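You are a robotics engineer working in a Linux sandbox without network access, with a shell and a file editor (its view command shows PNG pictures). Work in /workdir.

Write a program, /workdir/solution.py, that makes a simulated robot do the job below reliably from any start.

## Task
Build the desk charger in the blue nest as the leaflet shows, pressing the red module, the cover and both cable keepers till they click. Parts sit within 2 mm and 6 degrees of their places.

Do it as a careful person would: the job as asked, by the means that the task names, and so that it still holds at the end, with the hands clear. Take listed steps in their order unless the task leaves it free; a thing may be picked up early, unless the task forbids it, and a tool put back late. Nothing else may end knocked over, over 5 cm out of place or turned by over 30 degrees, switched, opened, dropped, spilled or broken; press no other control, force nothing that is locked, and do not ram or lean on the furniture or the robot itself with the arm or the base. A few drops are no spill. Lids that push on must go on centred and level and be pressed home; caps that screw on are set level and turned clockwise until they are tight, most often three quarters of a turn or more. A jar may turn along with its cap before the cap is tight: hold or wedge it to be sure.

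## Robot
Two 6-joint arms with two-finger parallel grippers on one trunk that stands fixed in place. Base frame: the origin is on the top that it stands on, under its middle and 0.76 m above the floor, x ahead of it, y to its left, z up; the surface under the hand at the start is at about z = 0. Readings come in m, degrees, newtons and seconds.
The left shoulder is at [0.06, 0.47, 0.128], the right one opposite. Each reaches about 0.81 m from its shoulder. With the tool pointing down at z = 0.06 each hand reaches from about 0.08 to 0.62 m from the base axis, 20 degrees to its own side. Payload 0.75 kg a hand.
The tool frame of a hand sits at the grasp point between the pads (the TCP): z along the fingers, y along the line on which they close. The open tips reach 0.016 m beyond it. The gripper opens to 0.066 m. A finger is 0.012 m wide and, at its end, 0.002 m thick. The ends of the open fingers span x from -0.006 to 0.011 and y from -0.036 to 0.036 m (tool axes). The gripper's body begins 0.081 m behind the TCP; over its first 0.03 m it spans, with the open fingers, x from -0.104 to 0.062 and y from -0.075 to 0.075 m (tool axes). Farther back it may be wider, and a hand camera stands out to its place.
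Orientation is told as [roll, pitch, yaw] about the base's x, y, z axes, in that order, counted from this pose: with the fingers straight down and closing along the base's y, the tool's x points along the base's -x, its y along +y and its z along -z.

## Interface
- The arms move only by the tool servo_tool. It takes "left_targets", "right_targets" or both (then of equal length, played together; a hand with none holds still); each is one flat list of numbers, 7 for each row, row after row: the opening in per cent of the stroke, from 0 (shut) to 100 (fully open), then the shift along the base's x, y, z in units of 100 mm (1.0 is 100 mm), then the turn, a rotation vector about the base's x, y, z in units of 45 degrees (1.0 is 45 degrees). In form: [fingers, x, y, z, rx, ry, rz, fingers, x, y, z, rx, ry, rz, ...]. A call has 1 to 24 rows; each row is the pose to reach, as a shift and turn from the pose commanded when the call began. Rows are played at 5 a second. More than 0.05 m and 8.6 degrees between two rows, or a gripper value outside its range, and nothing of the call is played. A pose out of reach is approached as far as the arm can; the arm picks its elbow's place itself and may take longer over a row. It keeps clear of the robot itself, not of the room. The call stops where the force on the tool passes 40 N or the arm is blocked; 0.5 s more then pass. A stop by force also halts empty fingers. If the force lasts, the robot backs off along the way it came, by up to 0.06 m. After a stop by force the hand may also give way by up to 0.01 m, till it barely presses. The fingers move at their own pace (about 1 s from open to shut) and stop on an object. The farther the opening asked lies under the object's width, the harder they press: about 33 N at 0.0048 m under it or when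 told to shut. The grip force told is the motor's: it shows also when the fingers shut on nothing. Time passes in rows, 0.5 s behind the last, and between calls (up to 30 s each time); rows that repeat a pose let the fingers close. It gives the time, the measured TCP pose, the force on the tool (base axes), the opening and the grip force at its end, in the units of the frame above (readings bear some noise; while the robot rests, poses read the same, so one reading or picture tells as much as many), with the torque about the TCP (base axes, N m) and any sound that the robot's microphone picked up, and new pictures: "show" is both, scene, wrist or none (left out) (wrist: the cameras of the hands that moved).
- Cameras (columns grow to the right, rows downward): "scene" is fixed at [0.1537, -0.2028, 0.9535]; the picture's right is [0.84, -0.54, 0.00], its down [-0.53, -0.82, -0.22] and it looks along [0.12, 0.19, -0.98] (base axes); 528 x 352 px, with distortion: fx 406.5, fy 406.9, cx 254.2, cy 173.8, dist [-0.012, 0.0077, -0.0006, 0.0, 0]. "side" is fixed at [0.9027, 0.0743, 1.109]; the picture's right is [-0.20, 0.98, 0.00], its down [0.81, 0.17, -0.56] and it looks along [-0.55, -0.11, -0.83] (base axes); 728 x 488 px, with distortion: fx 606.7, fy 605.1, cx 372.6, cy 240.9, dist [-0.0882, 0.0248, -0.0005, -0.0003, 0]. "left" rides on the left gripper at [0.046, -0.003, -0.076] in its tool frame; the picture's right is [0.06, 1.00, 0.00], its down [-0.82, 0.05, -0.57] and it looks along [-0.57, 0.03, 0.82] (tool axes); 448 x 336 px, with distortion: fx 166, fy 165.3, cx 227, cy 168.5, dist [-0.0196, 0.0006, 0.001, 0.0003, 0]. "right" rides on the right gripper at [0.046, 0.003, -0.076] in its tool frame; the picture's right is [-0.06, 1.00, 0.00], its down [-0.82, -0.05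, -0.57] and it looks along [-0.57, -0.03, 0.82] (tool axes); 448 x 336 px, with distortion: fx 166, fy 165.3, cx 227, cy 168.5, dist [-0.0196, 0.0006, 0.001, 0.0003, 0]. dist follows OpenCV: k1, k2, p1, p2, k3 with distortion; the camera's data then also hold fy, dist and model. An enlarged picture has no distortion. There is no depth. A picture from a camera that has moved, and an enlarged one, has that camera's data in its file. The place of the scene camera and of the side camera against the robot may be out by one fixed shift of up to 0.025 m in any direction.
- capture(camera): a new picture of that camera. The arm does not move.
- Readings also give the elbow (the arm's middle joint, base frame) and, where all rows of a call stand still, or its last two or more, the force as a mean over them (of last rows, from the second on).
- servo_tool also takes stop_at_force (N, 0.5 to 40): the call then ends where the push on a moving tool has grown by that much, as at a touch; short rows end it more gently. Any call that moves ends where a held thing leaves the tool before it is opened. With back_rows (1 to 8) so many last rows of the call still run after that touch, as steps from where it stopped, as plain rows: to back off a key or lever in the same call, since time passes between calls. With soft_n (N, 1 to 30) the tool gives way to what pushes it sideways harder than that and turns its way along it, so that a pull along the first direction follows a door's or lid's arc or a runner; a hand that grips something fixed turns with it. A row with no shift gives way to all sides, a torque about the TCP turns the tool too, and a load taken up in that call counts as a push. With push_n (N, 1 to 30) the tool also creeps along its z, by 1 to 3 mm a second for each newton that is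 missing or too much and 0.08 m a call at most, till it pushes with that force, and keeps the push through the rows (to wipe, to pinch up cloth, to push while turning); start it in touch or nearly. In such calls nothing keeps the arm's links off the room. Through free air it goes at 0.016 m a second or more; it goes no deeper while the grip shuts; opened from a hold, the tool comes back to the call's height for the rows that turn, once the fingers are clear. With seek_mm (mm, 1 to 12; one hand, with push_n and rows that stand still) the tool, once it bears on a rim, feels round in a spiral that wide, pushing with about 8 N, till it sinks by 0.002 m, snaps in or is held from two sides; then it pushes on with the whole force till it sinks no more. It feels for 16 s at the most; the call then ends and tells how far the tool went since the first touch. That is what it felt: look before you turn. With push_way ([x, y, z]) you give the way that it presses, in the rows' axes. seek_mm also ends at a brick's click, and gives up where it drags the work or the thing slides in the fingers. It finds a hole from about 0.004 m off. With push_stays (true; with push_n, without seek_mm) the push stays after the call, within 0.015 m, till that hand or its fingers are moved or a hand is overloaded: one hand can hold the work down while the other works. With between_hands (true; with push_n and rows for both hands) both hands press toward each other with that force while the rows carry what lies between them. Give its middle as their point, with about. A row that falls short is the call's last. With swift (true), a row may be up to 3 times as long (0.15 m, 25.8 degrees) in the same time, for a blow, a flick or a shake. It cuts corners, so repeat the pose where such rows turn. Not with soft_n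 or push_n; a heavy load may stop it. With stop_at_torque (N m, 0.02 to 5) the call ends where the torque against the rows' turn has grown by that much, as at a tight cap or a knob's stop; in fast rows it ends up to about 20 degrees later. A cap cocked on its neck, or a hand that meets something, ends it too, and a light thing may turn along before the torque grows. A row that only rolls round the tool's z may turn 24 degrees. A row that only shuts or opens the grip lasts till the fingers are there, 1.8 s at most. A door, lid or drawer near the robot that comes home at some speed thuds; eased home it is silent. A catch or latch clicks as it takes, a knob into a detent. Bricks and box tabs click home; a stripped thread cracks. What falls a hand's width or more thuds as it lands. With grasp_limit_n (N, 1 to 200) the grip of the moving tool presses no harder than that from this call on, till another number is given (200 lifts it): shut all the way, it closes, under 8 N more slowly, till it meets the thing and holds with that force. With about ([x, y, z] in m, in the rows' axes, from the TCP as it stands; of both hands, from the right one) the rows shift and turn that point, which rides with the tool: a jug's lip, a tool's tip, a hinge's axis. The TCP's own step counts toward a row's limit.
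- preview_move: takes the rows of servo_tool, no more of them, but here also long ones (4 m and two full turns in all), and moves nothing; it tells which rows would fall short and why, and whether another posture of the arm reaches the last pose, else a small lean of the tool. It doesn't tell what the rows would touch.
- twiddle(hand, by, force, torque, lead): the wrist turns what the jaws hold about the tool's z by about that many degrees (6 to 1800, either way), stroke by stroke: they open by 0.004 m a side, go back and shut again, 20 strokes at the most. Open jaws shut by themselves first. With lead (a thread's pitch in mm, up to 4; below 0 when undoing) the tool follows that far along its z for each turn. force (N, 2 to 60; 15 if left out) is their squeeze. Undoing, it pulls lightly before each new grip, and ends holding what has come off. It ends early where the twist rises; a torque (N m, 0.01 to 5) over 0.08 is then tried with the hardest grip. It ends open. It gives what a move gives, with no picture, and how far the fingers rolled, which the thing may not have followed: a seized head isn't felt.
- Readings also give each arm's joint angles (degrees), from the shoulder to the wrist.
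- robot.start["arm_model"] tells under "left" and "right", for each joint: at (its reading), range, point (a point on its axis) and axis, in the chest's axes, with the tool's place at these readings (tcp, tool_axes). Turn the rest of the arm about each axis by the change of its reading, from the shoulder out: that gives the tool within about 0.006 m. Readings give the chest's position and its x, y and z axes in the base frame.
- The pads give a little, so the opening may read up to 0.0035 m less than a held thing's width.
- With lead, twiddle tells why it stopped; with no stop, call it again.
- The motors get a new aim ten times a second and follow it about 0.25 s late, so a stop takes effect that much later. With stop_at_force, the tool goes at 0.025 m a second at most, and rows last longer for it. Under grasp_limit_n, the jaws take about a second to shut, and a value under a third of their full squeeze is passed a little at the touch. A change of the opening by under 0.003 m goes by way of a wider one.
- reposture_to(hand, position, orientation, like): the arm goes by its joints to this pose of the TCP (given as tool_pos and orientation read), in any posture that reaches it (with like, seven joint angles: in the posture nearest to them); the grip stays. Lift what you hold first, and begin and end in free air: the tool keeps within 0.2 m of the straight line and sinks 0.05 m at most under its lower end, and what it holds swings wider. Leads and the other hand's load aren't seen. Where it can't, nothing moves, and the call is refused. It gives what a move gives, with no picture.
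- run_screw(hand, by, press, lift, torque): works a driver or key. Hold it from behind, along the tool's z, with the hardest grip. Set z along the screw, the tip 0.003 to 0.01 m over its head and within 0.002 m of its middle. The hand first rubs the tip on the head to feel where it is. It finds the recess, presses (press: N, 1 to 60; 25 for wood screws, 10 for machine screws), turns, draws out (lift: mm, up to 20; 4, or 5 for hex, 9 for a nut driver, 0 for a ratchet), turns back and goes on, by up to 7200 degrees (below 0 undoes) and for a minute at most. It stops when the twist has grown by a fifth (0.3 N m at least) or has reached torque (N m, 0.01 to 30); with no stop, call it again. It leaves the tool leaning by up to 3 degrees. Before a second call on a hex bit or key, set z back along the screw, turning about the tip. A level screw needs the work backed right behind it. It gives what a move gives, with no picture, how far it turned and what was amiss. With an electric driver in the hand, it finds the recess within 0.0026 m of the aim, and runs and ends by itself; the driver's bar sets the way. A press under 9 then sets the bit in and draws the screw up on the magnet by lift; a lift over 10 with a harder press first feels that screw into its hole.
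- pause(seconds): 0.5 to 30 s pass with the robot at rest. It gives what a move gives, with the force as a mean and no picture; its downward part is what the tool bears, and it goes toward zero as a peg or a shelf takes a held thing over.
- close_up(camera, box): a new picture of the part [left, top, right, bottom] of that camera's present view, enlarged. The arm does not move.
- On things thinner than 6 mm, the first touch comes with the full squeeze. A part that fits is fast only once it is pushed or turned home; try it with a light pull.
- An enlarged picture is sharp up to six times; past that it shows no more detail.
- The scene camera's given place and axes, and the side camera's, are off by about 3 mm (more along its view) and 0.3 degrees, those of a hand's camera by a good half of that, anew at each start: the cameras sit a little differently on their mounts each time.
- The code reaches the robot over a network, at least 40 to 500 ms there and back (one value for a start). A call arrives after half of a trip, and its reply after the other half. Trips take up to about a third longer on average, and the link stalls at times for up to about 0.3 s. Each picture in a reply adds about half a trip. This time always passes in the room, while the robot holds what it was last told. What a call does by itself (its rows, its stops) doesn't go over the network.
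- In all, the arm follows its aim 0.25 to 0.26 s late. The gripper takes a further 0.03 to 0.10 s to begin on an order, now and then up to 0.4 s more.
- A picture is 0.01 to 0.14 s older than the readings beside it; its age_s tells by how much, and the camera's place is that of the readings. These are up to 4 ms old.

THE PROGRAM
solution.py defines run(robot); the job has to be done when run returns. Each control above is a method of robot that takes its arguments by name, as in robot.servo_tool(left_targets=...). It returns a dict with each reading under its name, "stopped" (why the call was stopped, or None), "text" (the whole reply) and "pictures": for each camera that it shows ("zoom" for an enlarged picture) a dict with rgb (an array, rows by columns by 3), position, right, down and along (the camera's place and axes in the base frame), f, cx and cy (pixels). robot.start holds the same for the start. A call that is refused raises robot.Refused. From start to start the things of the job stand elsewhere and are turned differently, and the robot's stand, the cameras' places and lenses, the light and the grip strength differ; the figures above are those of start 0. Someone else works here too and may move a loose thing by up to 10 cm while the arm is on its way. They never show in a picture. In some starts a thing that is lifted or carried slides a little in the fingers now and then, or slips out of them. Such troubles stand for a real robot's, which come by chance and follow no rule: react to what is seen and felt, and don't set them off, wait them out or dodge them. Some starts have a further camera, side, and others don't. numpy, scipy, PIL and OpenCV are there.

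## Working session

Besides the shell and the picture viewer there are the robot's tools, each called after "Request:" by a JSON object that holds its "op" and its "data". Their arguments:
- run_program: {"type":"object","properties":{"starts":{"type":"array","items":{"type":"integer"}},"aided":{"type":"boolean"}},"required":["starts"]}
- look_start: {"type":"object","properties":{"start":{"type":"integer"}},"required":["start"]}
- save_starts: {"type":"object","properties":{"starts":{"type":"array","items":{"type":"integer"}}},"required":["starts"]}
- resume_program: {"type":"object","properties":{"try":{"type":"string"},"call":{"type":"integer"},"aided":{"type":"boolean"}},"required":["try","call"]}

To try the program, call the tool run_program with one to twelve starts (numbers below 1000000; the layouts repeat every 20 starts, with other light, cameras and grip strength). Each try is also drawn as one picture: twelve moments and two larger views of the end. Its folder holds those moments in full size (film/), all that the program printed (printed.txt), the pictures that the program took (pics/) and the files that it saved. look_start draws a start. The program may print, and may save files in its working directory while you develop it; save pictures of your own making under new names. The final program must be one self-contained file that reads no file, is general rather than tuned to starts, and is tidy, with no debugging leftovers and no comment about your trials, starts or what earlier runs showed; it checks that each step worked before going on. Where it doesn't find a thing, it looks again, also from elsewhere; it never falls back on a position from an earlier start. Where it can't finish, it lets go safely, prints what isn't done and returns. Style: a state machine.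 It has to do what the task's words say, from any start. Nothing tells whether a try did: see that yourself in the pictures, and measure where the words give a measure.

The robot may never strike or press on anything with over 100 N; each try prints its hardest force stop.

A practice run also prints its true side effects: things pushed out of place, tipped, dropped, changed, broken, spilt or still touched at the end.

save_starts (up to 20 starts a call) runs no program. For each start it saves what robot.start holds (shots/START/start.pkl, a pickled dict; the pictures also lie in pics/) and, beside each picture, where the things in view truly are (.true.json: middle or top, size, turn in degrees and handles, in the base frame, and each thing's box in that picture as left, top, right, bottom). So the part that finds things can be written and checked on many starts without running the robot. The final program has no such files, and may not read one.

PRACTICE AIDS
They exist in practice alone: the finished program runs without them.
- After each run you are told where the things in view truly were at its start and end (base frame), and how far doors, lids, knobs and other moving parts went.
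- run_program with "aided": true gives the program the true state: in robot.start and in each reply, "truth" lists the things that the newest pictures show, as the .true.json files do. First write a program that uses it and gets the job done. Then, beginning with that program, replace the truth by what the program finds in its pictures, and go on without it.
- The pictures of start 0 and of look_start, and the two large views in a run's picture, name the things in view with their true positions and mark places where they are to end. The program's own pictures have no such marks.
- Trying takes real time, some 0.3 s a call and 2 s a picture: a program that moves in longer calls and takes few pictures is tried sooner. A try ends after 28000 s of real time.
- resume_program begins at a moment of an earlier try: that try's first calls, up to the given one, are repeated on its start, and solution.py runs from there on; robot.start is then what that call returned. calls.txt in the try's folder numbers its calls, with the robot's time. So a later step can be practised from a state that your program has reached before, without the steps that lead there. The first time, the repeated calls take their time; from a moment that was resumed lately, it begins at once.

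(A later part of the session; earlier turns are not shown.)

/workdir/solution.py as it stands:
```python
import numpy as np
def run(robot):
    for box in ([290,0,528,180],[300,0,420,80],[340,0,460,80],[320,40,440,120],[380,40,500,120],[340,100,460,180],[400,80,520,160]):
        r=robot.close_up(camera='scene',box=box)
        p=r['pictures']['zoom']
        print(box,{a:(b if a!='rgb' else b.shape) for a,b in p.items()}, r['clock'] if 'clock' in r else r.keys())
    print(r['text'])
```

View /workdir/runs/003_start0/film.png

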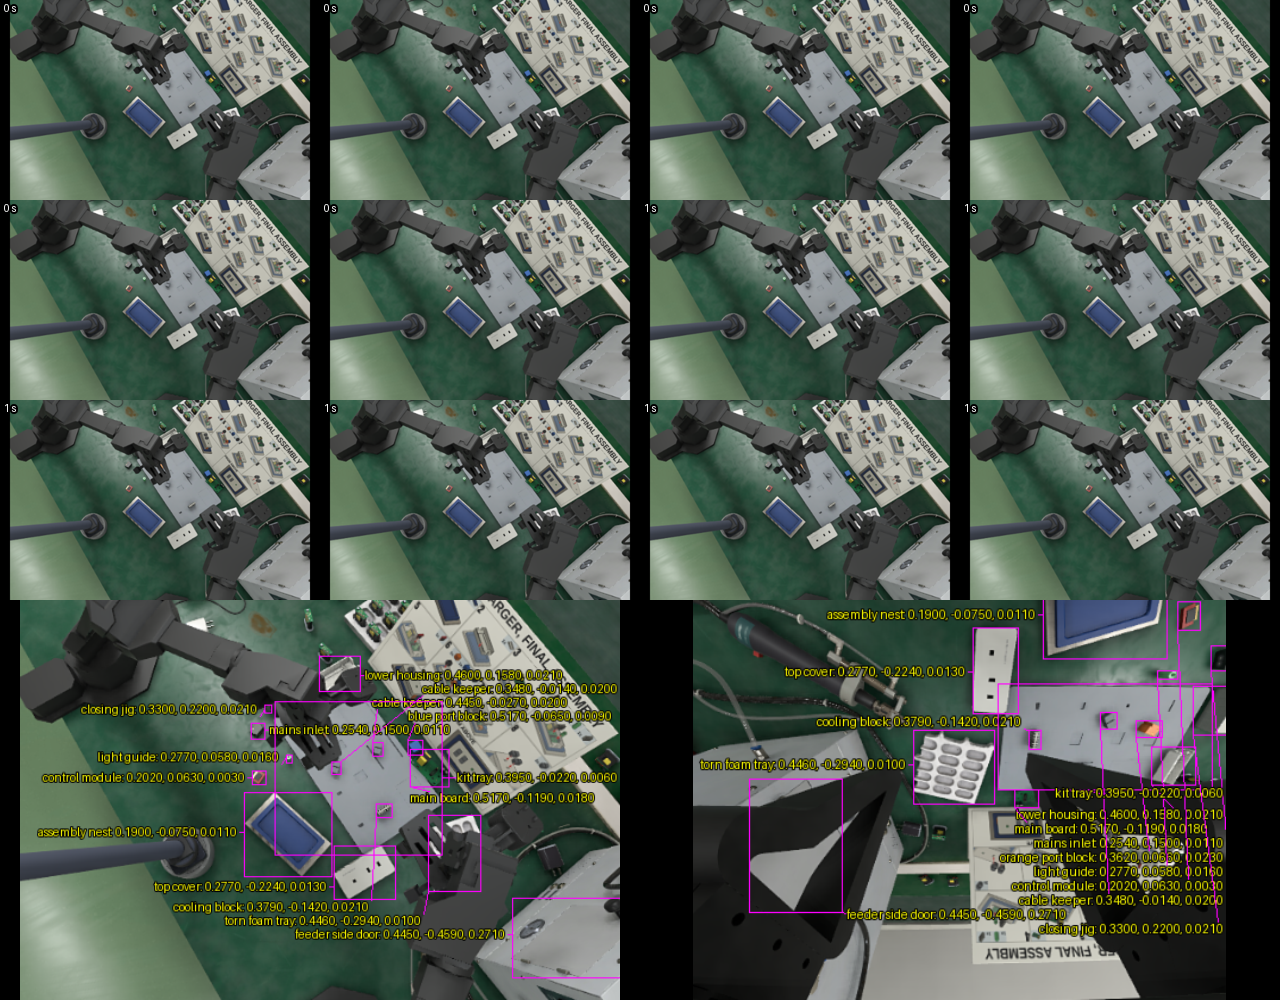

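View /workdir/pics/scene_all0.png

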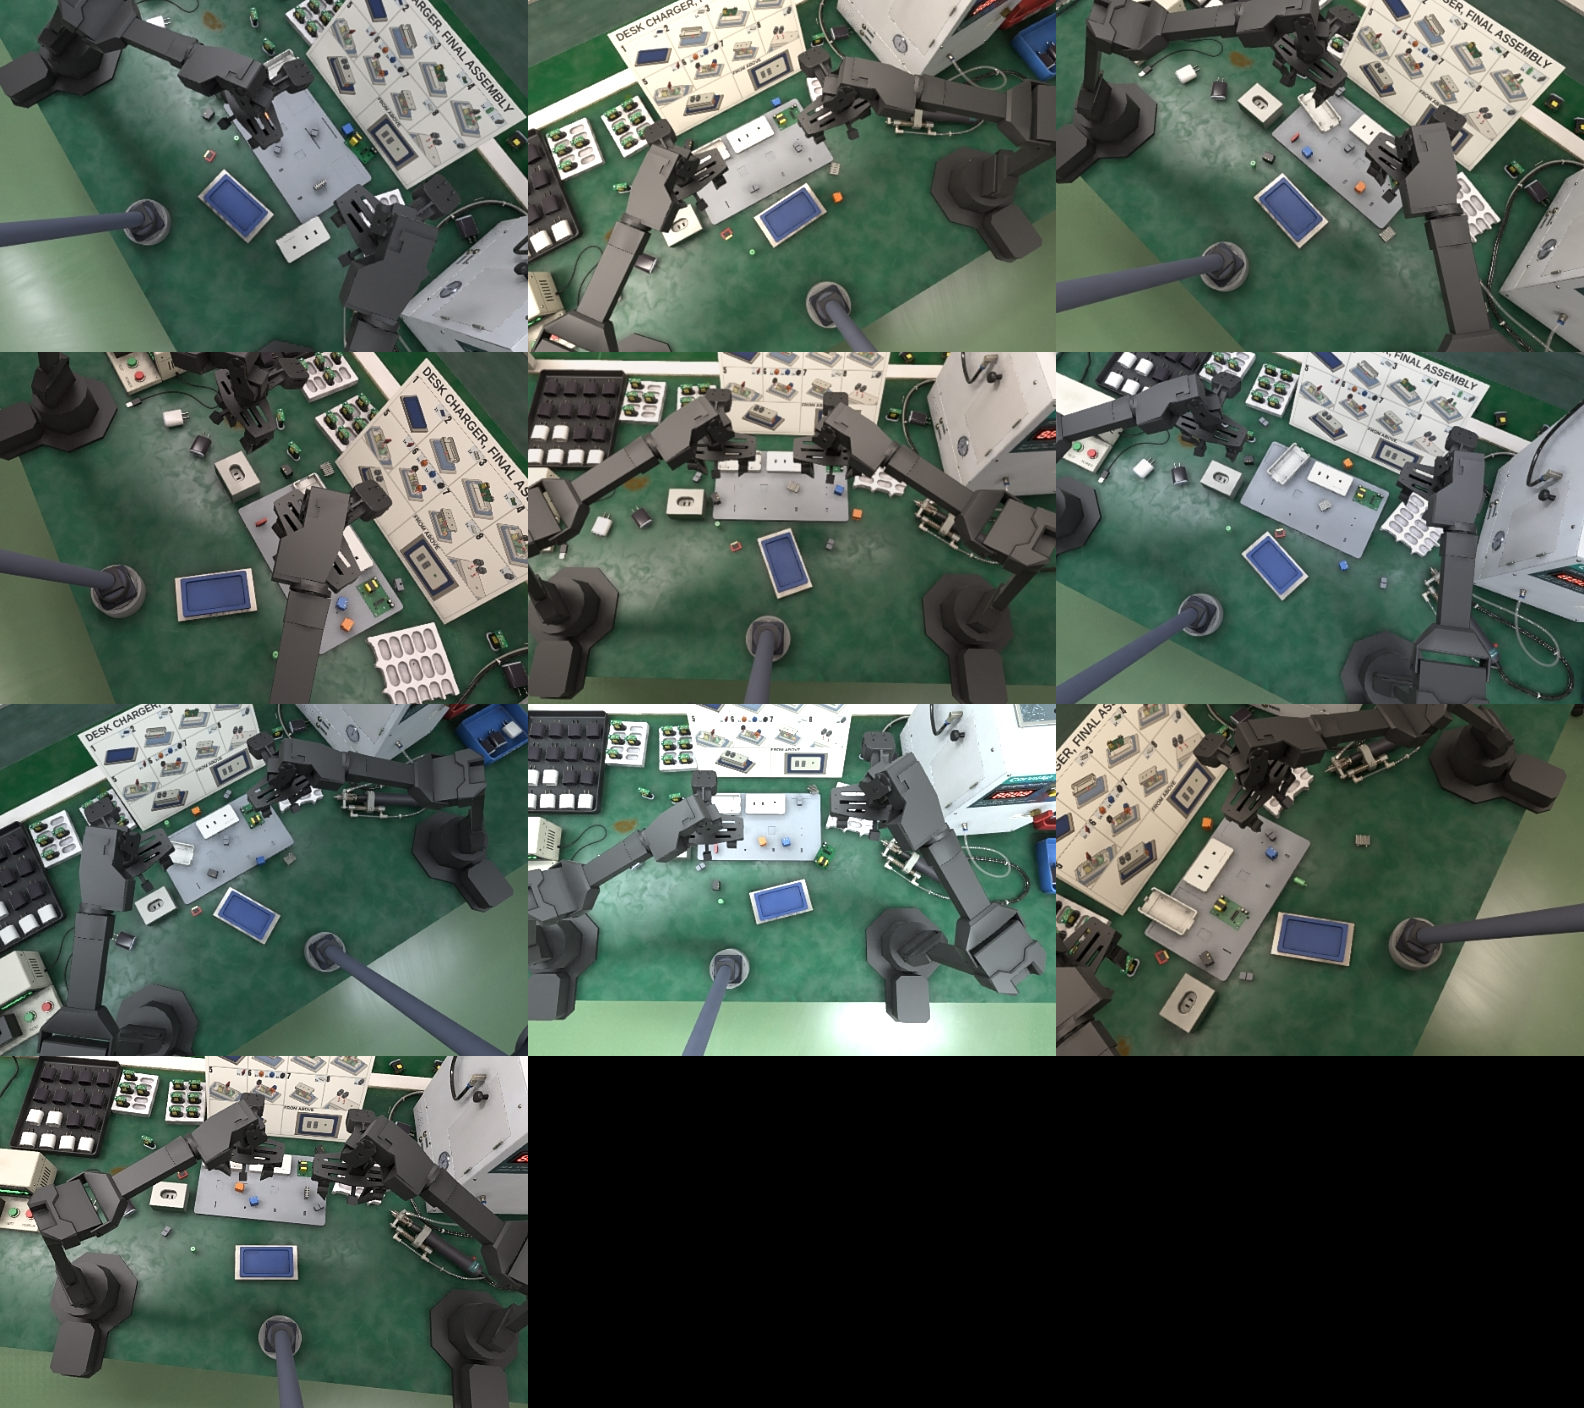

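```bash
cd /workdir; python3 - <<'E'
from PIL import Image
W=Image.new('RGB',(528*3,354*2))
for i in range(6):
    W.paste(Image.open(f'runs/003_start0/pics/00{i+2}_zoom.png'),((i%3)*528,(i//3)*354))
W.save('pics/z.png')
E
```

```text
(no output)
```

View /workdir/pics/z.png

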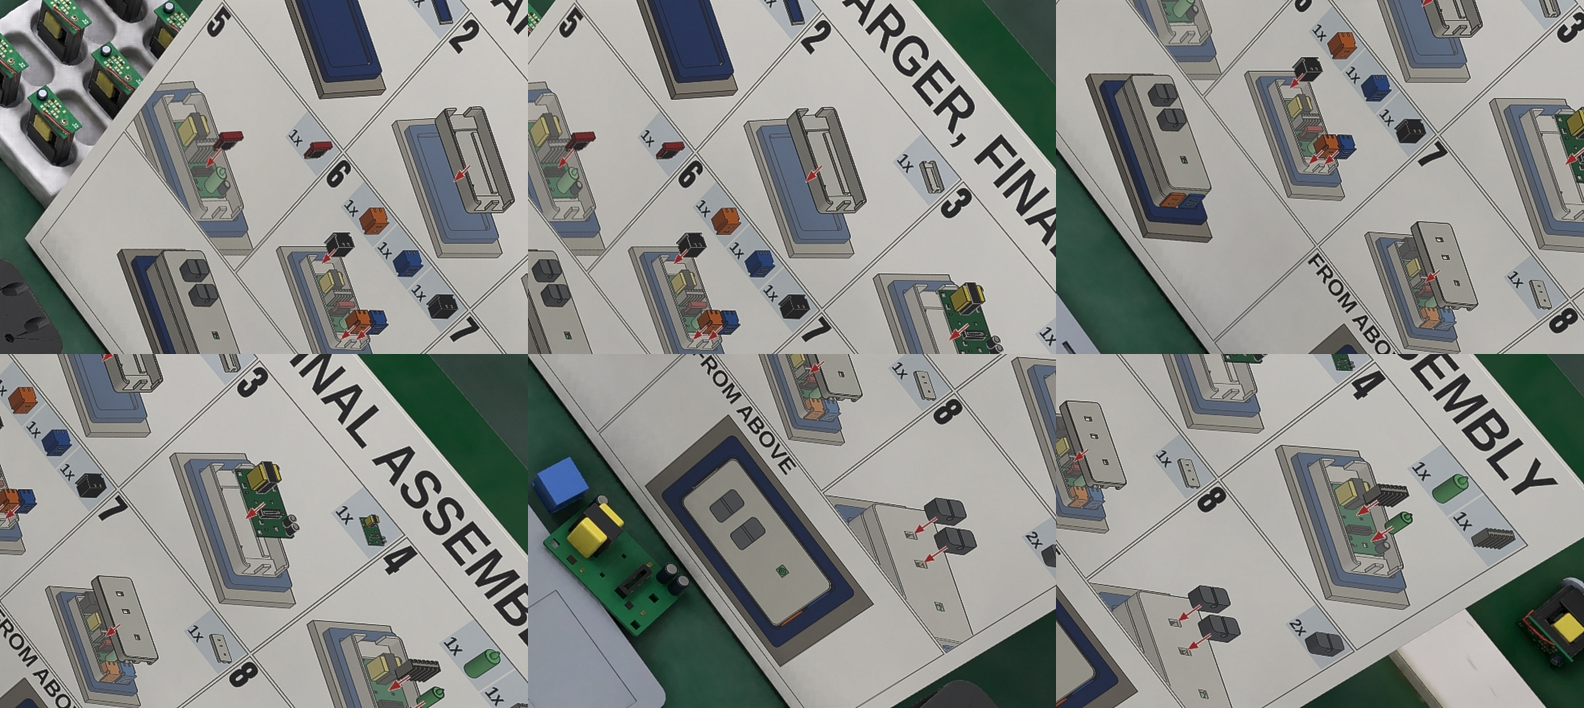

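```bash
mkdir -p /workdir/dev; cd /workdir; cat > dev/base0.py <<'E'
import numpy as np, time, os, sys, pickle
from scipy.spatial.transform import Rotation as Rot
np.set_printoptions(precision=4, suppress=True, linewidth=160)
R0=np.diag([-1.,1,-1])
def rpy(r,p,y): return Rot.from_euler('xyz',[r,p,y],degrees=True).as_matrix()@R0
def rv(R): return Rot.from_matrix(R).as_rotvec()
def Rv(v): return Rot.from_rotvec(v).as_matrix()
class Arm:
    def __init__(s,robot,side):
        s.robot=robot; s.side=side; s.read(robot.start); s.cp=s.p.copy(); s.cR=s.R.copy(); s.g=100
    def read(s,r):
        s.r=r; s.p=np.array(r[s.side+'_tool_pos']); s.R=rpy(*r[s.side+'_orientation']); s.q=np.array(r[s.side+'_joint angles'])
    def move(s,p,R=None,g=None,step=0.03,astep=8,hold=1,**kw):
        p=np.array(p,float); R=s.cR if R is None else R; g=s.g if g is None else g
        n=max(1,int(np.ceil(max(np.linalg.norm(p-s.cp)/step,np.degrees(np.linalg.norm(rv(R@s.cR.T)))/astep))))
        while True:
            d=p-s.cp; w=rv(R@s.cR.T); k=min(n,24-hold)
            rows=[[g,*(d*i/n*10),*(np.degrees(w)*i/n/45)] for i in range(1,k+1)]
            if k==n: rows+=[rows[-1]]*hold
            r=s.robot.servo_tool(**{s.side+'_targets':[float(x) for row in rows for x in row]},**kw)
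            s.cp=s.cp+d*k/n; s.cR=Rv(w*k/n)@s.cR; s.g=g; s.read(r); n-=k
            if r['stopped']: print('STOPPED',r['stopped']); break
            if n==0: break
        return r
    def show(s,tag=''):
        print(tag,'cmd',s.cp,'err mm',(s.p-s.cp)*1000,'deg',np.degrees(rv(s.R@s.cR.T)),'q',s.q,'F',s.r[s.side+'_ft_force'],'w',s.r[s.side+'_grip_width'],s.r[s.side+'_finger_force'],'t',s.r['clock'])
def proj(pic,P):
    d=np.atleast_2d(P)-pic['position']; z=d@pic['along']
    return np.c_[d@pic['right']/z*pic['f']+pic['cx'],d@pic['down']/z*pic.get('fy',pic['f'])+pic['cy']]
def zoom(robot,cam,uv,k):
    W,H={'scene':(528,352),'side':(728,488)}.get(cam,(448,336))
    w,h=W/k,H/k
    l=min(max(uv[0]-w/2,0),W-w); t=min(max(uv[1]-h/2,0),H-h)
    return robot.close_up(camera=cam,box=[float(l),float(t),float(l+w),float(t+h)])['pictures']['zoom']
E
cat > dev/e1.py <<'E'
def run(robot):
    print(os.getcwd(), os.listdir('.'), os.cpu_count(), sys.version)
    L=Arm(robot,'left'); Rr=Arm(robot,'right')
    r=Rr.move([0.25,-0.33,0.3]); Rr.show(); print(r['text'])
    r=L.move([0.40,0.0,0.25],rpy(0,-20,0),show='wrist'); L.show(); print(r['text'])
    p=r['pictures']['left']
    for u in (150,205,260,315):
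        for v in (170,215,260):
            zoom(robot,'left',(u,v),6)
E
cat dev/base0.py dev/e1.py > solution.py
```

```text
(no output)
```

Request:
{"op": "run_program", "data": {"starts": [1], "aided": true}}

```text
start 1: the program ran to its end; ended at 8 s after 14 calls; force stops 0; side effects: none; picture: runs/004_start1/film.png
truly, at the start (base frame, m): assembly nest middle [0.226, -0.028, 0.011], turned -85.0 degrees; lower housing middle [0.457, 0.09, 0.02], turned -90.0 degrees; main board middle [0.455, -0.15, 0.022], turned -90.0 degrees; mains inlet middle [0.515, 0.114, 0.011], turned -129.0 degrees; blue port block middle [0.507, -0.143, 0.011], turned 176.0 degrees; orange port block middle [0.206, -0.152, 0.011], turned -100.0 degrees; cooling block middle [0.275, -0.185, 0.005], turned -129.0 degrees; light guide middle [0.19, 0.098, 0.016], turned -177.0 degrees; control module middle [0.261, 0.133, 0.003], turned 7.0 degrees; top cover middle [0.457, -0.038, 0.018], turned -90.0 degrees; cable keeper middle [0.327, 0.021, 0.02], turned 179.0 degrees; cable keeper middle [0.369, -0.129, 0.02], turned -87.0 degrees; closing jig middle [0.33, 0.22, 0.021], turned -90.0 degrees; screwed charger board middle [0.475, 0.22, 0.02], turned -80.0 degrees; kit tray middle [0.395, -0.022, 0.006], turned -90.0 degrees; fitted charger board middle [0.291, 0.334, 0.01], turned -50.0 degrees
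truly, at the end (base frame, m): assembly nest middle [0.226, -0.028, 0.011], turned -85.0 degrees; lower housing middle [0.457, 0.09, 0.02], turned -90.0 degrees; main board middle [0.455, -0.15, 0.022], turned -90.0 degrees; mains inlet middle [0.515, 0.114, 0.011], turned -129.0 degrees; blue port block middle [0.507, -0.143, 0.011], turned 176.0 degrees; orange port block middle [0.206, -0.152, 0.011], turned -100.0 degrees; cooling block middle [0.275, -0.185, 0.005], turned -129.0 degrees; light guide middle [0.19, 0.098, 0.016], turned -177.0 degrees; control module middle [0.261, 0.133, 0.003], turned 7.0 degrees; top cover middle [0.457, -0.038, 0.018], turned -90.0 degrees; cable keeper middle [0.327, 0.021, 0.02], turned 179.0 degrees; cable keeper middle [0.369, -0.129, 0.02], turned -87.0 degrees; feeder side door middle [0.445, -0.459, 0.271], turned to 0.0 degrees (shut 0.0, open 110.0); kit tray middle [0.395, -0.022, 0.006], turned -90.0 degrees; closing jig middle [0.33, 0.22, 0.021], turned -90.0 degrees; screwed charger board middle [0.475, 0.22, 0.02], turned -80.0 degrees
truly, parts that move: feeder side door turns from 0 (shut) to 110 (open) degrees: 0 at the start, 0 to 0 on the way, 0 at the end
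/workdir/runs/004_start1 ['.link', 'solution.py', 'printed.txt', 'pics'] 2 3.13.15 (main, Aug  5 2026, 12:25:43) [GCC 15.3.0]
 cmd [ 0.25 -0.33  0.3 ] err mm [0.9 3.3 2.6] deg [ 0.4015 -0.2979 -0.0038] q [ 37.  -20.7   0.   96.6  -0.1 104.7  36.6] F [4.2, 5.7, 4.5] w 0.0661 0.0 t 2.1
clock: 2.1
left_tool_pos: [0.3283, 0.1276, 0.2133]
left_orientation: [1.2, 1.0, -0.4]
left_ft_force: [-3.8, 4.7, -3.7]
left_ft_torque: [-0.01, -0.06, 0.02]
left_grip_width: 0.0662
left_finger_force: 0.1
left_joint angles: [51.9, 16.2, 0.0, 71.3, 0.0, 94.1, 51.5]
left_elbow: [0.149, 0.3604, 0.4025]
right_tool_pos: [0.2509, -0.3267, 0.3026]
right_orientation: [-0.5, 0.4, 0.3]
right_ft_force: [4.2, 5.7, 4.5]
right_ft_torque: [0.07, -0.05, -0.14]
right_grip_width: 0.0661
right_finger_force: 0.0
right_joint angles: [37.0, -20.7, 0.0, 96.6, -0.1, 104.7, 36.6]
right_elbow: [0.0176, -0.5021, 0.4305]
right joints allow a turn about the tool's z of: [130.0, -210.0]
chest position: [0.0001, -0.0002, 0.1281]
chest axes: [[1.0, 0.0, 0.0], [0.0, 1.0, 0.0], [0.0, 0.0, 1.0]]
 cmd [0.4  0.   0.25] err mm [-12.   24.7 -10. ] deg [ 0.1939  4.0998 -0.0383] q [ 58.5  45.9   0.   16.7 -14.3 108.6  52.7] F [-4.7, 8.3, -2.9] w 0.0662 0.0 t 3.9
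clock: 3.9
left_tool_pos: [0.388, 0.0247, 0.24]
left_orientation: [0.2, -15.9, -0.1]
left_ft_force: [-4.7, 8.3, -2.9]
left_ft_torque: [-0.06, 0.07, 0.05]
left_grip_width: 0.0662
left_finger_force: 0.0
left_joint angles: [58.5, 45.9, 0.0, 16.7, -14.3, 108.6, 52.7]
left_elbow: [0.1931, 0.2497, 0.2928]
left hand out of reach, approached as far as the arm can: row 5 (row 5: the arm is stretched; short by 0.004 m and 0.0 degrees)
right_tool_pos: [0.2508, -0.3269, 0.3025]
right_orientation: [-0.5, 0.4, 0.3]
right_ft_force: [3.9, 5.8, 3.7]
right_ft_torque: [0.04, -0.04, -0.14]
right_grip_width: 0.0661
right_finger_force: 0.1
right_joint angles: [37.0, -20.7, 0.0, 96.7, -0.1, 104.7, 36.6]
right_elbow: [0.0176, -0.5021, 0.4305]
left joints allow a turn about the tool's z of: [220.0, -120.0]
chest position: [0.0001, -0.0002, 0.1281]
chest axes: [[1.0, 0.0, 0.0], [0.0, 1.0, 0.0], [0.0, 0.0, 1.0]]
```

```bash
cd /workdir; cat > dev/mont.py <<'E'
#!/usr/bin/env python3
import sys
from PIL import Image, ImageDraw
# usage: mont.py out cols scale files...
out,cols,sc=sys.argv[1],int(sys.argv[2]),float(sys.argv[3]); fs=sys.argv[4:]
ims=[Image.open(f).convert('RGB') for f in fs]
w=int(max(i.width for i in ims)*sc);h=int(max(i.height for i in ims)*sc)
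W=Image.new('RGB',(w*cols,h*((len(ims)+cols-1)//cols)))
for k,i in enumerate(ims):
    i=i.resize((int(i.width*sc),int(i.height*sc)),Image.LANCZOS) if sc!=1 else i
    ImageDraw.Draw(i).text((2,2),fs[k].split('/')[-1][:-4],fill=(255,255,0))
    W.paste(i,((k%cols)*w,(k//cols)*h))
W.save(out)
E
chmod +x dev/mont.py; ls runs/004_start1/pics; dev/mont.py pics/z.png 4 1 runs/004_start1/pics/001_left.png runs/004_start1/pics/*zoom.png
```

```text
000_left.json
000_left.png
000_right.json
000_right.png
000_scene.json
000_scene.png
000_side.json
000_side.png
002_left.json
002_left.png
003_zoom.json
003_zoom.png
004_zoom.json
004_zoom.png
005_zoom.json
005_zoom.png
006_zoom.json
006_zoom.png
008_zoom.json
008_zoom.png
009_zoom.json
009_zoom.png
010_zoom.json
010_zoom.png
011_zoom.json
011_zoom.png
012_zoom.json
012_zoom.png
013_zoom.json
013_zoom.png
014_zoom.json
014_zoom.png
015_zoom.json
015_zoom.pngTraceback (most recent call last):
  File "/workdir/dev/mont.py", line 6, in <module>
    ims=[Image.open(f).convert('RGB') for f in fs]
         ~~~~~~~~~~^^^
    fp = builtins.open(filename, "rb")
FileNotFoundError: [Errno 2] No such file or directory: 'runs/004_start1/pics/001_left.png'
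```

View /workdir/pics/z.png

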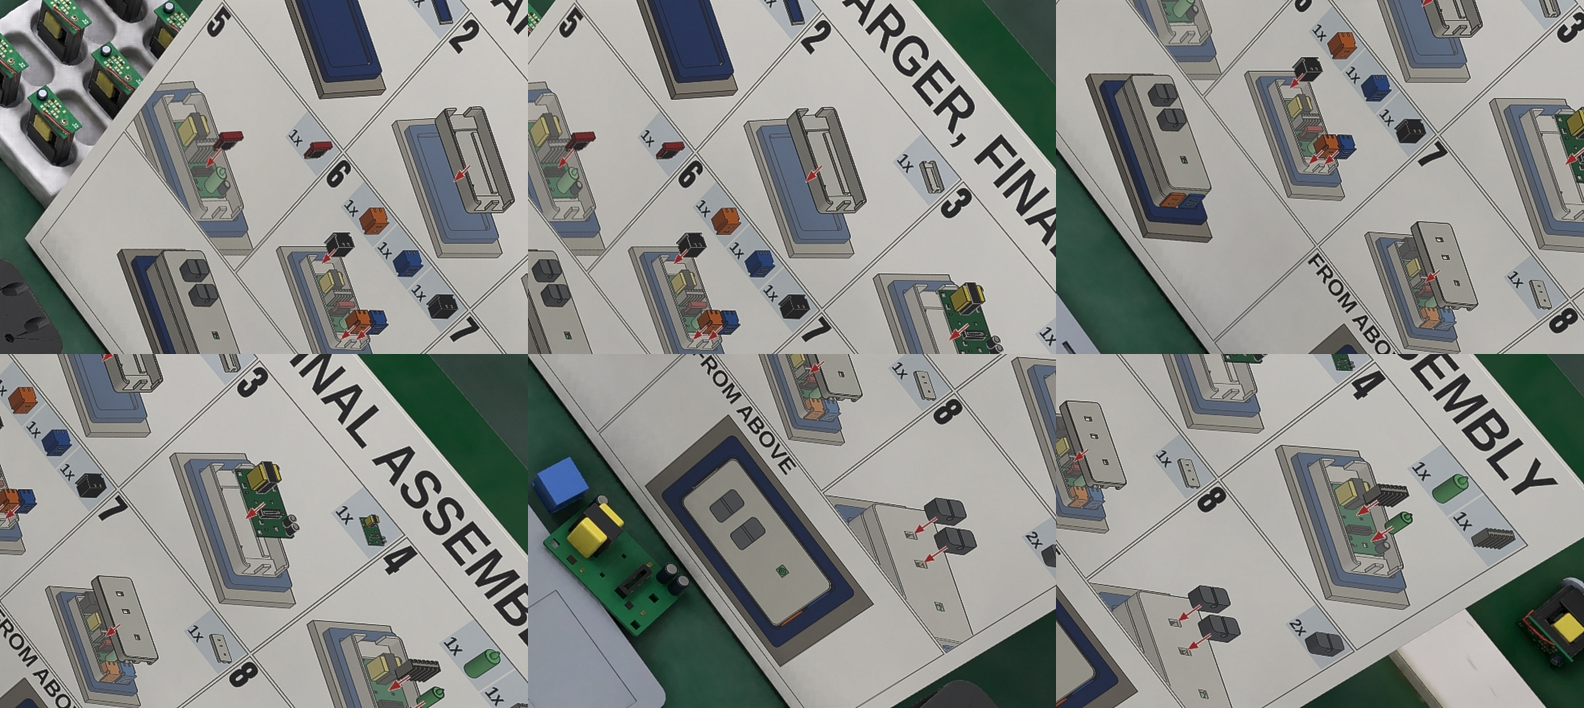

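```bash
cd /workdir; python3 - <<'E'
from PIL import Image
import glob
fs=sorted(glob.glob('runs/004_start1/pics/*zoom.png'))
W=Image.new('RGB',(448*4,336*3))
for k,f in enumerate(fs):
    W.paste(Image.open(f),((k//3)*448,(k%3)*336))
W.rotate(180).save('pics/z.png'); print(Image.open(fs[0]).size)
E
cat runs/004_start1/pics/003_zoom.json
```

```text
(448, 333)
{"position": [0.3226, 0.0212, 0.3012], "right": [-0.0577, 0.9982, -0.0145], "down": [0.6257, 0.0474, 0.7787], "along": [0.7779, 0.0359, -0.6273], "f": 973.0, "cx": 678.9, "cy": 158.1, "age_s": 0.022}
```

View /workdir/pics/z.png

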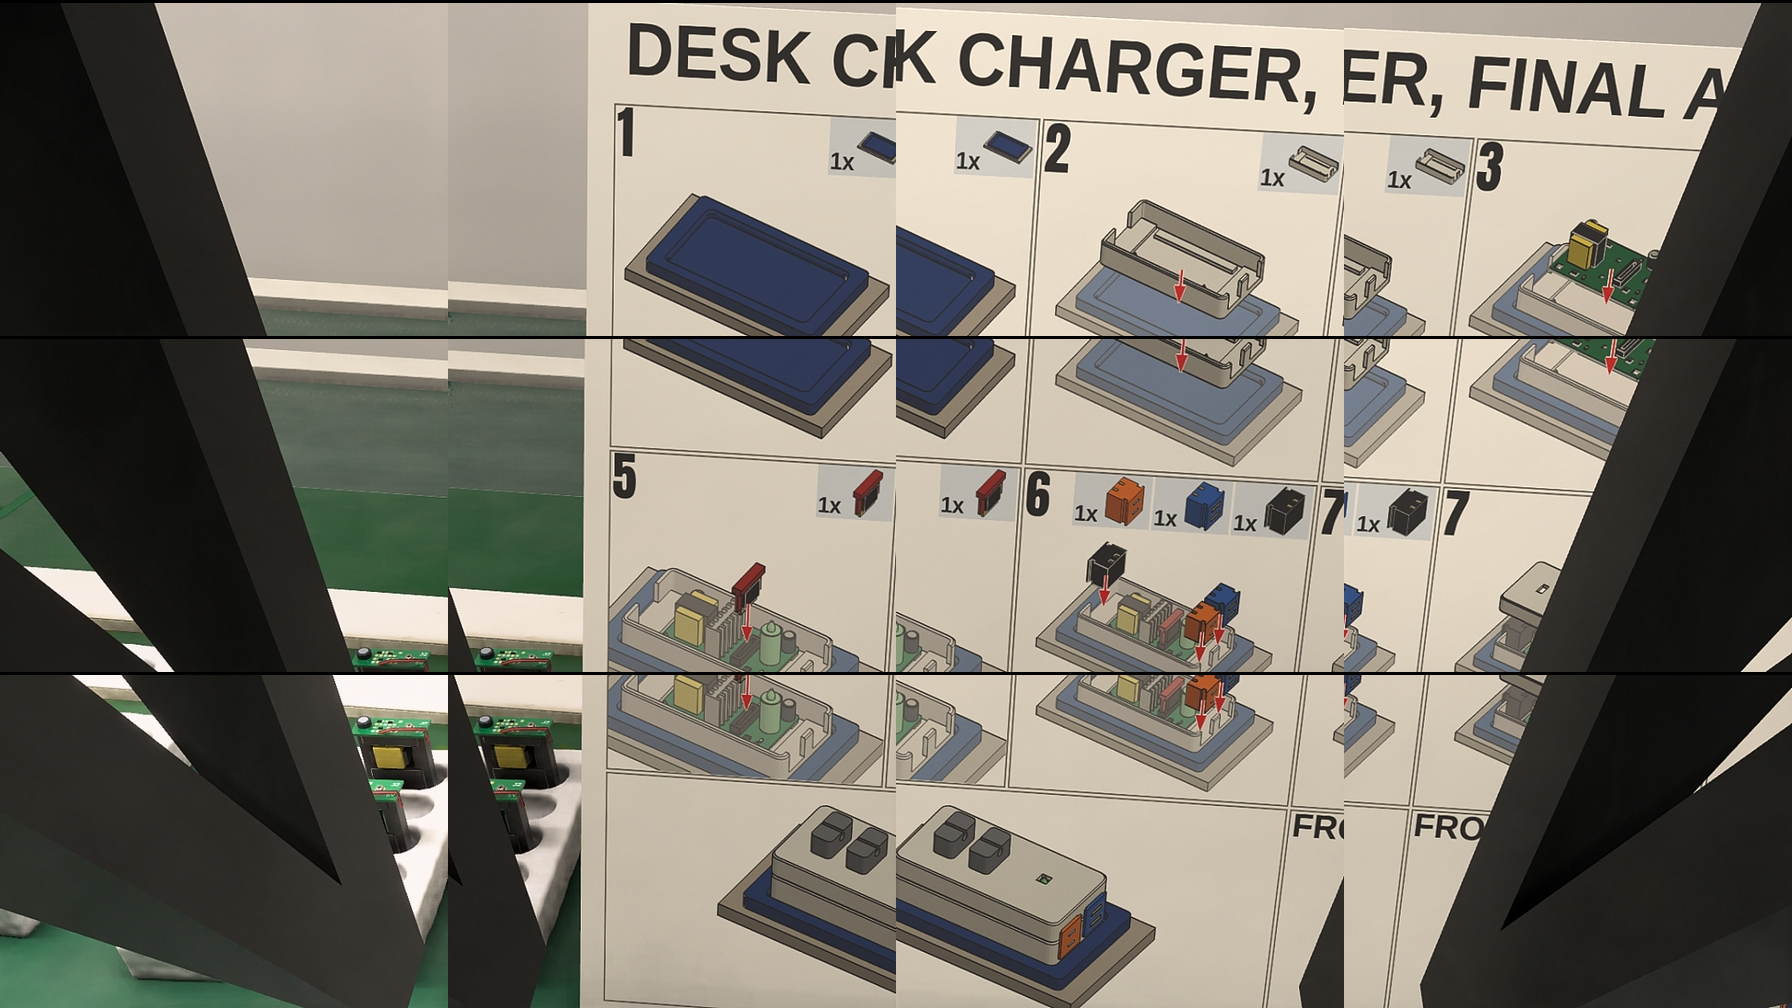

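```bash
cd /workdir; cat >> dev/base0.py <<'E'
L1,L2,L3,A0=0.30594,0.3,0.1997,np.radians(11.31)
def Rx(a): return Rv([a,0,0])
def Ry(a): return Rv([0,a,0])
def Rz(a): return Rv([0,0,a])
def fk(side,q):
    s=1 if side=='right' else -1
    q=np.radians(q)
    S=np.array([0.06,-0.47*s,0.1281]); A=Rz(s*q[0])
    E=S+A@Ry(q[1]+A0)@[0,0,L1]; B=A@Ry(q[1]+q[3]); W=E+B@[0,0,L2]
    R=B@Rz(s*q[4])@Ry(q[5])@Rz(s*q[6])
    return W+R[:,2]*L3,R
def ik(side,p,R):
    s=1 if side=='right' else -1
    W=p-R[:,2]*L3-np.array([0.06,-0.47*s,0.1281])
    h=np.arctan2(W[1],W[0]); d=np.linalg.norm(W)
    c=(d*d-L1*L1-L2*L2)/(2*L1*L2)
    if abs(c)>1: return None
    b=np.arccos(c); u=np.arctan2(np.hypot(W[0],W[1]),W[2])-np.arctan2(L2*np.sin(b),L1+L2*np.cos(b))
    M=(Rz(h)@Ry(u+b)).T@R
    a,p5,c6=Rot.from_matrix(M).as_euler('ZYZ')
    return np.degrees([s*h,u-A0,0,b+A0,s*a,p5,s*c6])
def ok(q): return q is not None and 22<q[3]<170 and -95<q[1]<68 and 15<q[5]<122 and abs(q[6])<168 and abs(q[4])<120
CAM={'left':np.array([0.046,-0.003,-0.076]),'right':np.array([0.046,0.003,-0.076])}
def goto(a,p,R,it=2,**kw):
    p=np.array(p,float)
    a.move(p,R,**kw)
    for i in range(it):
        a.move(a.cp+(p-a.p),Rv(rv(R@a.R.T))@a.cR)
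def jmove(a,p,R,g=None):
    q1=ik(a.side,np.array(p),R); q0=ik(a.side,a.cp,a.cR)
    if q0 is None: q0=a.q
    g=a.g if g is None else g
    n=1
    while True:
        P=[fk(a.side,q0+(q1-q0)*i/n) for i in range(n+1)]
        if all(np.linalg.norm(P[i+1][0]-P[i][0])<0.04 and np.degrees(np.linalg.norm(rv(P[i+1][1]@P[i][1].T)))<8 for i in range(n)): break
        n+=1
    P=P[1:]+[P[-1]]
    while P:
        c,P=P[:18],P[18:]
        rows=[[g,*((x-a.cp)*10),*(np.degrees(rv(y@a.cR.T))/45)] for x,y in c]
        r=a.robot.servo_tool(**{a.side+'_targets':[float(x) for row in rows for x in row]})
        a.cp,a.cR=c[-1]; a.g=g; a.read(r)
        if r['stopped']: print('STOPPED',r['stopped']); return
E
cat > /tmp/t.py <<'E'
exec(open('/workdir/dev/base0.py').read())
for s in range(20):
    d=pickle.load(open(f'/workdir/shots/{s}/start.pkl','rb'))
    for side in ('left','right'):
        m=d['arm_model'][side]
        p,R=fk(side,m['at']); q=ik(side,np.array(d[side+'_tool_pos']),rpy(*d[side+'_orientation']))
        if s<3: print(side,(p-d[side+'_tool_pos'])*1000,np.degrees(rv(R@rpy(*d[side+'_orientation']).T)),q-m['at'])
    print(s,d['arm_model']['left']['point'][1],d['chest position'],[(c,p['f'],p['cx'],p['cy'],p['rgb'].shape[:2]) for c,p in d['pictures'].items()], d['pictures']['scene']['position'])
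    for side in ('left','right'):
        c=d['pictures'][side]; R=rpy(*d[side+'_orientation'])
        if s<4: print('   ',R.T@(c['position']-d[side+'_tool_pos']),R.T@c['right'],R.T@c['along'],c['dist'])
E
python3 /tmp/t.py
```

```text
left [-0.0511 -0.1895 -0.0886] [-0.013   0.0899  0.016 ] [ 0.0191 -0.0855  0.      0.1336 -0.0897 -0.0766 -0.0197]
right [0.4274 0.6391 0.2373] [0.0372 0.0781 0.0644] [ 0.0023 -0.1783  0.      0.2436 -0.0782 -0.1051  0.0481]
0 [0.06, 0.47, 0.0] [-0.0001, -0.0, 0.1281] [('scene', 406.5, 254.2, 173.8, (352, 528)), ('right', 166.0, 227.0, 168.5, (336, 448)), ('left', 166.0, 227.0, 168.5, (336, 448)), ('side', 606.7, 372.6, 240.9, (488, 728))] [ 0.1537 -0.2028  0.9535]
    [ 0.0468 -0.0021 -0.0758] [0.0596 0.9981 0.0001] [-0.573   0.0342  0.8188] [-0.0196  0.0006  0.001   0.0003  0.    ]
    [ 0.047   0.0035 -0.0751] [-0.0602  0.9983 -0.0008] [-0.5729 -0.0339  0.819 ] [-0.0196  0.0006  0.001   0.0003  0.    ]
left [ 0.0814 -0.3266 -0.0182] [ 0.0023  0.0609 -0.0052] [ 0.0032 -0.0957  0.      0.1366 -0.0464 -0.0803  0.0064]
right [0.2588 0.446  0.0622] [0.03   0.0841 0.0476] [ 0.0295 -0.1261  0.      0.1781 -0.0828 -0.0826  0.0698]
1 [0.06, 0.47, 0.0] [0.0001, -0.0002, 0.1281] [('scene', 378.5, 254.2, 173.8, (352, 528)), ('right', 166.0, 227.0, 168.5, (336, 448)), ('left', 166.0, 227.0, 168.5, (336, 448)), ('side', 510.8, 372.6, 240.9, (488, 728))] [0.1029 0.05   0.9567]
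    [ 0.0467 -0.0036 -0.076 ] [ 0.0598  0.9982 -0.0001] [-0.5749  0.0346  0.8175] [-0.0196  0.0006  0.001   0.0003  0.    ]
    [ 0.0466  0.0022 -0.0753] [-0.0606  0.9982 -0.0009] [-0.5745 -0.0341  0.8178] [-0.0196  0.0006  0.001   0.0003  0.    ]
left [ 0.2534 -0.3935 -0.0661] [ 0.0303  0.0272 -0.0705] [-0.0018 -0.1982  0.      0.3239 -0.003  -0.1663  0.0677]
right [0.3815 0.373  0.0357] [-0.      0.0031  0.0916] [ 0.0079 -0.1073  0.      0.1434 -0.0004 -0.0383  0.0995]
2 [0.06, 0.47, 0.0] [-0.0001, -0.0001, 0.128] [('scene', 414.1, 254.2, 173.8, (352, 528)), ('right', 166.0, 227.0, 168.5, (336, 448)), ('left', 166.0, 227.0, 168.5, (336, 448)), ('side', 606.7, 372.6, 240.9, (488, 728))] [ 0.0447 -0.2277  0.9329]
    [ 0.0458 -0.0031 -0.0761] [0.0588 0.9983 0.    ] [-0.5743  0.0338  0.8179] [-0.0196  0.0006  0.001   0.0003  0.    ]
    [ 0.0456  0.0024 -0.0752] [-0.0594  0.9983  0.0009] [-0.5745 -0.0349  0.8177] [-0.0196  0.0006  0.001   0.0003  0.    ]
3 [0.06, 0.47, 0.0] [-0.0001, -0.0001, 0.128] [('scene', 475.2, 254.2, 173.8, (352, 528)), ('right', 166.0, 227.0, 168.5, (336, 448)), ('left', 166.0, 227.0, 168.5, (336, 448)), ('side', 606.7, 372.6, 240.9, (488, 728))] [ 0.1306 -0.3311  0.9659]
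    [ 0.0467 -0.0026 -0.0761] [ 0.0581  0.9983 -0.0009] [-0.5746  0.0343  0.8177] [-0.0196  0.0006  0.001   0.0003  0.    ]
    [ 0.0467  0.003  -0.0754] [-0.06    0.9983  0.0004] [-0.5744 -0.0349  0.8178] [-0.0196  0.0006  0.001   0.0003  0.    ]
4 [0.06, 0.47, 0.0] [-0.0, -0.0002, 0.1281] [('scene', 387.8, 254.2, 173.8, (352, 528)), ('right', 166.0, 227.0, 168.5, (336, 448)), ('left', 166.0, 227.0, 168.5, (336, 448)), ('side', 477.9, 372.6, 240.9, (488, 728))] [-0.0526 -0.0217  0.9475]
5 [0.06, 0.47, 0.0] [-0.0, -0.0001, 0.1279] [('scene', 382.3, 254.2, 173.8, (352, 528)), ('right', 166.0, 227.0, 168.5, (336, 448)), ('left', 166.0, 227.0, 168.5, (336, 448)), ('side', 606.7, 372.6, 240.9, (488, 728))] [ 0.0962 -0.2371  0.996 ]
6 [0.06, 0.47, 0.0] [0.0, 0.0002, 0.128] [('scene', 353.6, 254.2, 173.8, (352, 528)), ('right', 166.0, 227.0, 168.5, (336, 448)), ('left', 166.0, 227.0, 168.5, (336, 448)), ('side', 515.1, 372.6, 240.9, (488, 728))] [0.091  0.1612 0.9735]
7 [0.06, 0.47, 0.0] [-0.0, -0.0, 0.1281] [('scene', 345.8, 254.2, 173.8, (352, 528)), ('right', 166.0, 227.0, 168.5, (336, 448)), ('left', 166.0, 227.0, 168.5, (336, 448)), ('side', 507.0, 372.6, 240.9, (488, 728))] [ 0.0812 -0.1244  0.9675]
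8 [0.06, 0.47, 0.0] [-0.0001, 0.0, 0.1281] [('scene', 469.9, 254.2, 173.8, (352, 528)), ('right', 166.0, 227.0, 168.5, (336, 448)), ('left', 166.0, 227.0, 168.5, (336, 448)), ('side', 448.0, 372.6, 240.9, (488, 728))] [0.099  0.2689 0.9704]
9 [0.06, 0.47, 0.0] [0.0001, -0.0001, 0.128] [('scene', 377.1, 254.2, 173.8, (352, 528)), ('right', 166.0, 227.0, 168.5, (336, 448)), ('left', 166.0, 227.0, 168.5, (336, 448)), ('side', 482.2, 372.6, 240.9, (488, 728))] [-0.0275  0.0491  0.9635]
10 [0.06, 0.47, 0.0] [0.0, -0.0001, 0.128] [('scene', 339.2, 254.2, 173.8, (352, 528)), ('right', 166.0, 227.0, 168.5, (336, 448)), ('left', 166.0, 227.0, 168.5, (336, 448)), ('side', 475.9, 372.6, 240.9, (488, 728))] [ 0.0484 -0.0782  0.9526]
11 [0.06, 0.47, 0.0] [-0.0001, -0.0001, 0.128] [('scene', 372.7, 254.2, 173.8, (352, 528)), ('right', 166.0, 227.0, 168.5, (336, 448)), ('left', 166.0, 227.0, 168.5, (336, 448)), ('side', 606.7, 372.6, 240.9, (488, 728))] [0.0974 0.2076 0.9567]
12 [0.06, 0.47, 0.0] [0.0003, 0.0, 0.1281] [('scene', 361.9, 254.2, 173.8, (352, 528)), ('right', 166.0, 227.0, 168.5, (336, 448)), ('left', 166.0, 227.0, 168.5, (336, 448)), ('side', 606.7, 372.6, 240.9, (488, 728))] [ 0.0858 -0.0519  0.9569]
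13 [0.06, 0.47, 0.0] [-0.0001, -0.0001, 0.1278] [('scene', 353.0, 254.2, 173.8, (352, 528)), ('right', 166.0, 227.0, 168.5, (336, 448)), ('left', 166.0, 227.0, 168.5, (336, 448)), ('side', 606.7, 372.6, 240.9, (488, 728))] [0.15   0.058  0.9684]
14 [0.06, 0.47, 0.0] [0.0, 0.0001, 0.1279] [('scene', 483.1, 254.2, 173.8, (352, 528)), ('right', 166.0, 227.0, 168.5, (336, 448)), ('left', 166.0, 227.0, 168.5, (336, 448)), ('side', 606.7, 372.6, 240.9, (488, 728))] [0.9934 0.2243 1.0591]
15 [0.06, 0.47, 0.0] [-0.0, -0.0002, 0.128] [('scene', 339.1, 254.2, 173.8, (352, 528)), ('right', 166.0, 227.0, 168.5, (336, 448)), ('left', 166.0, 227.0, 168.5, (336, 448)), ('side', 503.2, 372.6, 240.9, (488, 728))] [0.1013 0.0226 1.009 ]
16 [0.06, 0.47, 0.0] [-0.0001, -0.0001, 0.1279] [('scene', 391.0, 254.2, 173.8, (352, 528)), ('right', 166.0, 227.0, 168.5, (336, 448)), ('left', 166.0, 227.0, 168.5, (336, 448)), ('side', 482.5, 372.6, 240.9, (488, 728))] [ 0.1266 -0.1953  0.9676]
17 [0.06, 0.47, 0.0] [0.0002, -0.0, 0.128] [('scene', 402.5, 254.2, 173.8, (352, 528)), ('right', 166.0, 227.0, 168.5, (336, 448)), ('left', 166.0, 227.0, 168.5, (336, 448)), ('side', 606.7, 372.6, 240.9, (488, 728))] [-0.0604  0.1329  1.0164]
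18 [0.06, 0.47, 0.0] [-0.0, -0.0, 0.1279] [('scene', 400.3, 254.2, 173.8, (352, 528)), ('right', 166.0, 227.0, 168.5, (336, 448)), ('left', 166.0, 227.0, 168.5, (336, 448)), ('side', 606.7, 372.6, 240.9, (488, 728))] [0.0863 0.1988 0.97  ]
19 [0.06, 0.47, 0.0] [0.0, 0.0001, 0.128] [('scene', 473.8, 254.2, 173.8, (352, 528)), ('right', 166.0, 227.0, 168.5, (336, 448)), ('left', 166.0, 227.0, 168.5, (336, 448)), ('side', 606.7, 372.6, 240.9, (488, 728))] [0.2643 0.0604 0.9946]
```

```bash
cd /workdir; cat > dev/e2.py <<'E'
LOG=[]
def things(r):
    t=r['truth']
    return t
def run(robot):
    A={'left':Arm(robot,'left'),'right':Arm(robot,'right')}
    t=robot.start['truth']; print(type(t), str(t)[:1500])
    r=robot.capture(camera='left'); print(str(r['truth'])[:1500]); print(r.keys())
E
cat dev/base0.py dev/e2.py > solution.py
```

```text
(no output)
```

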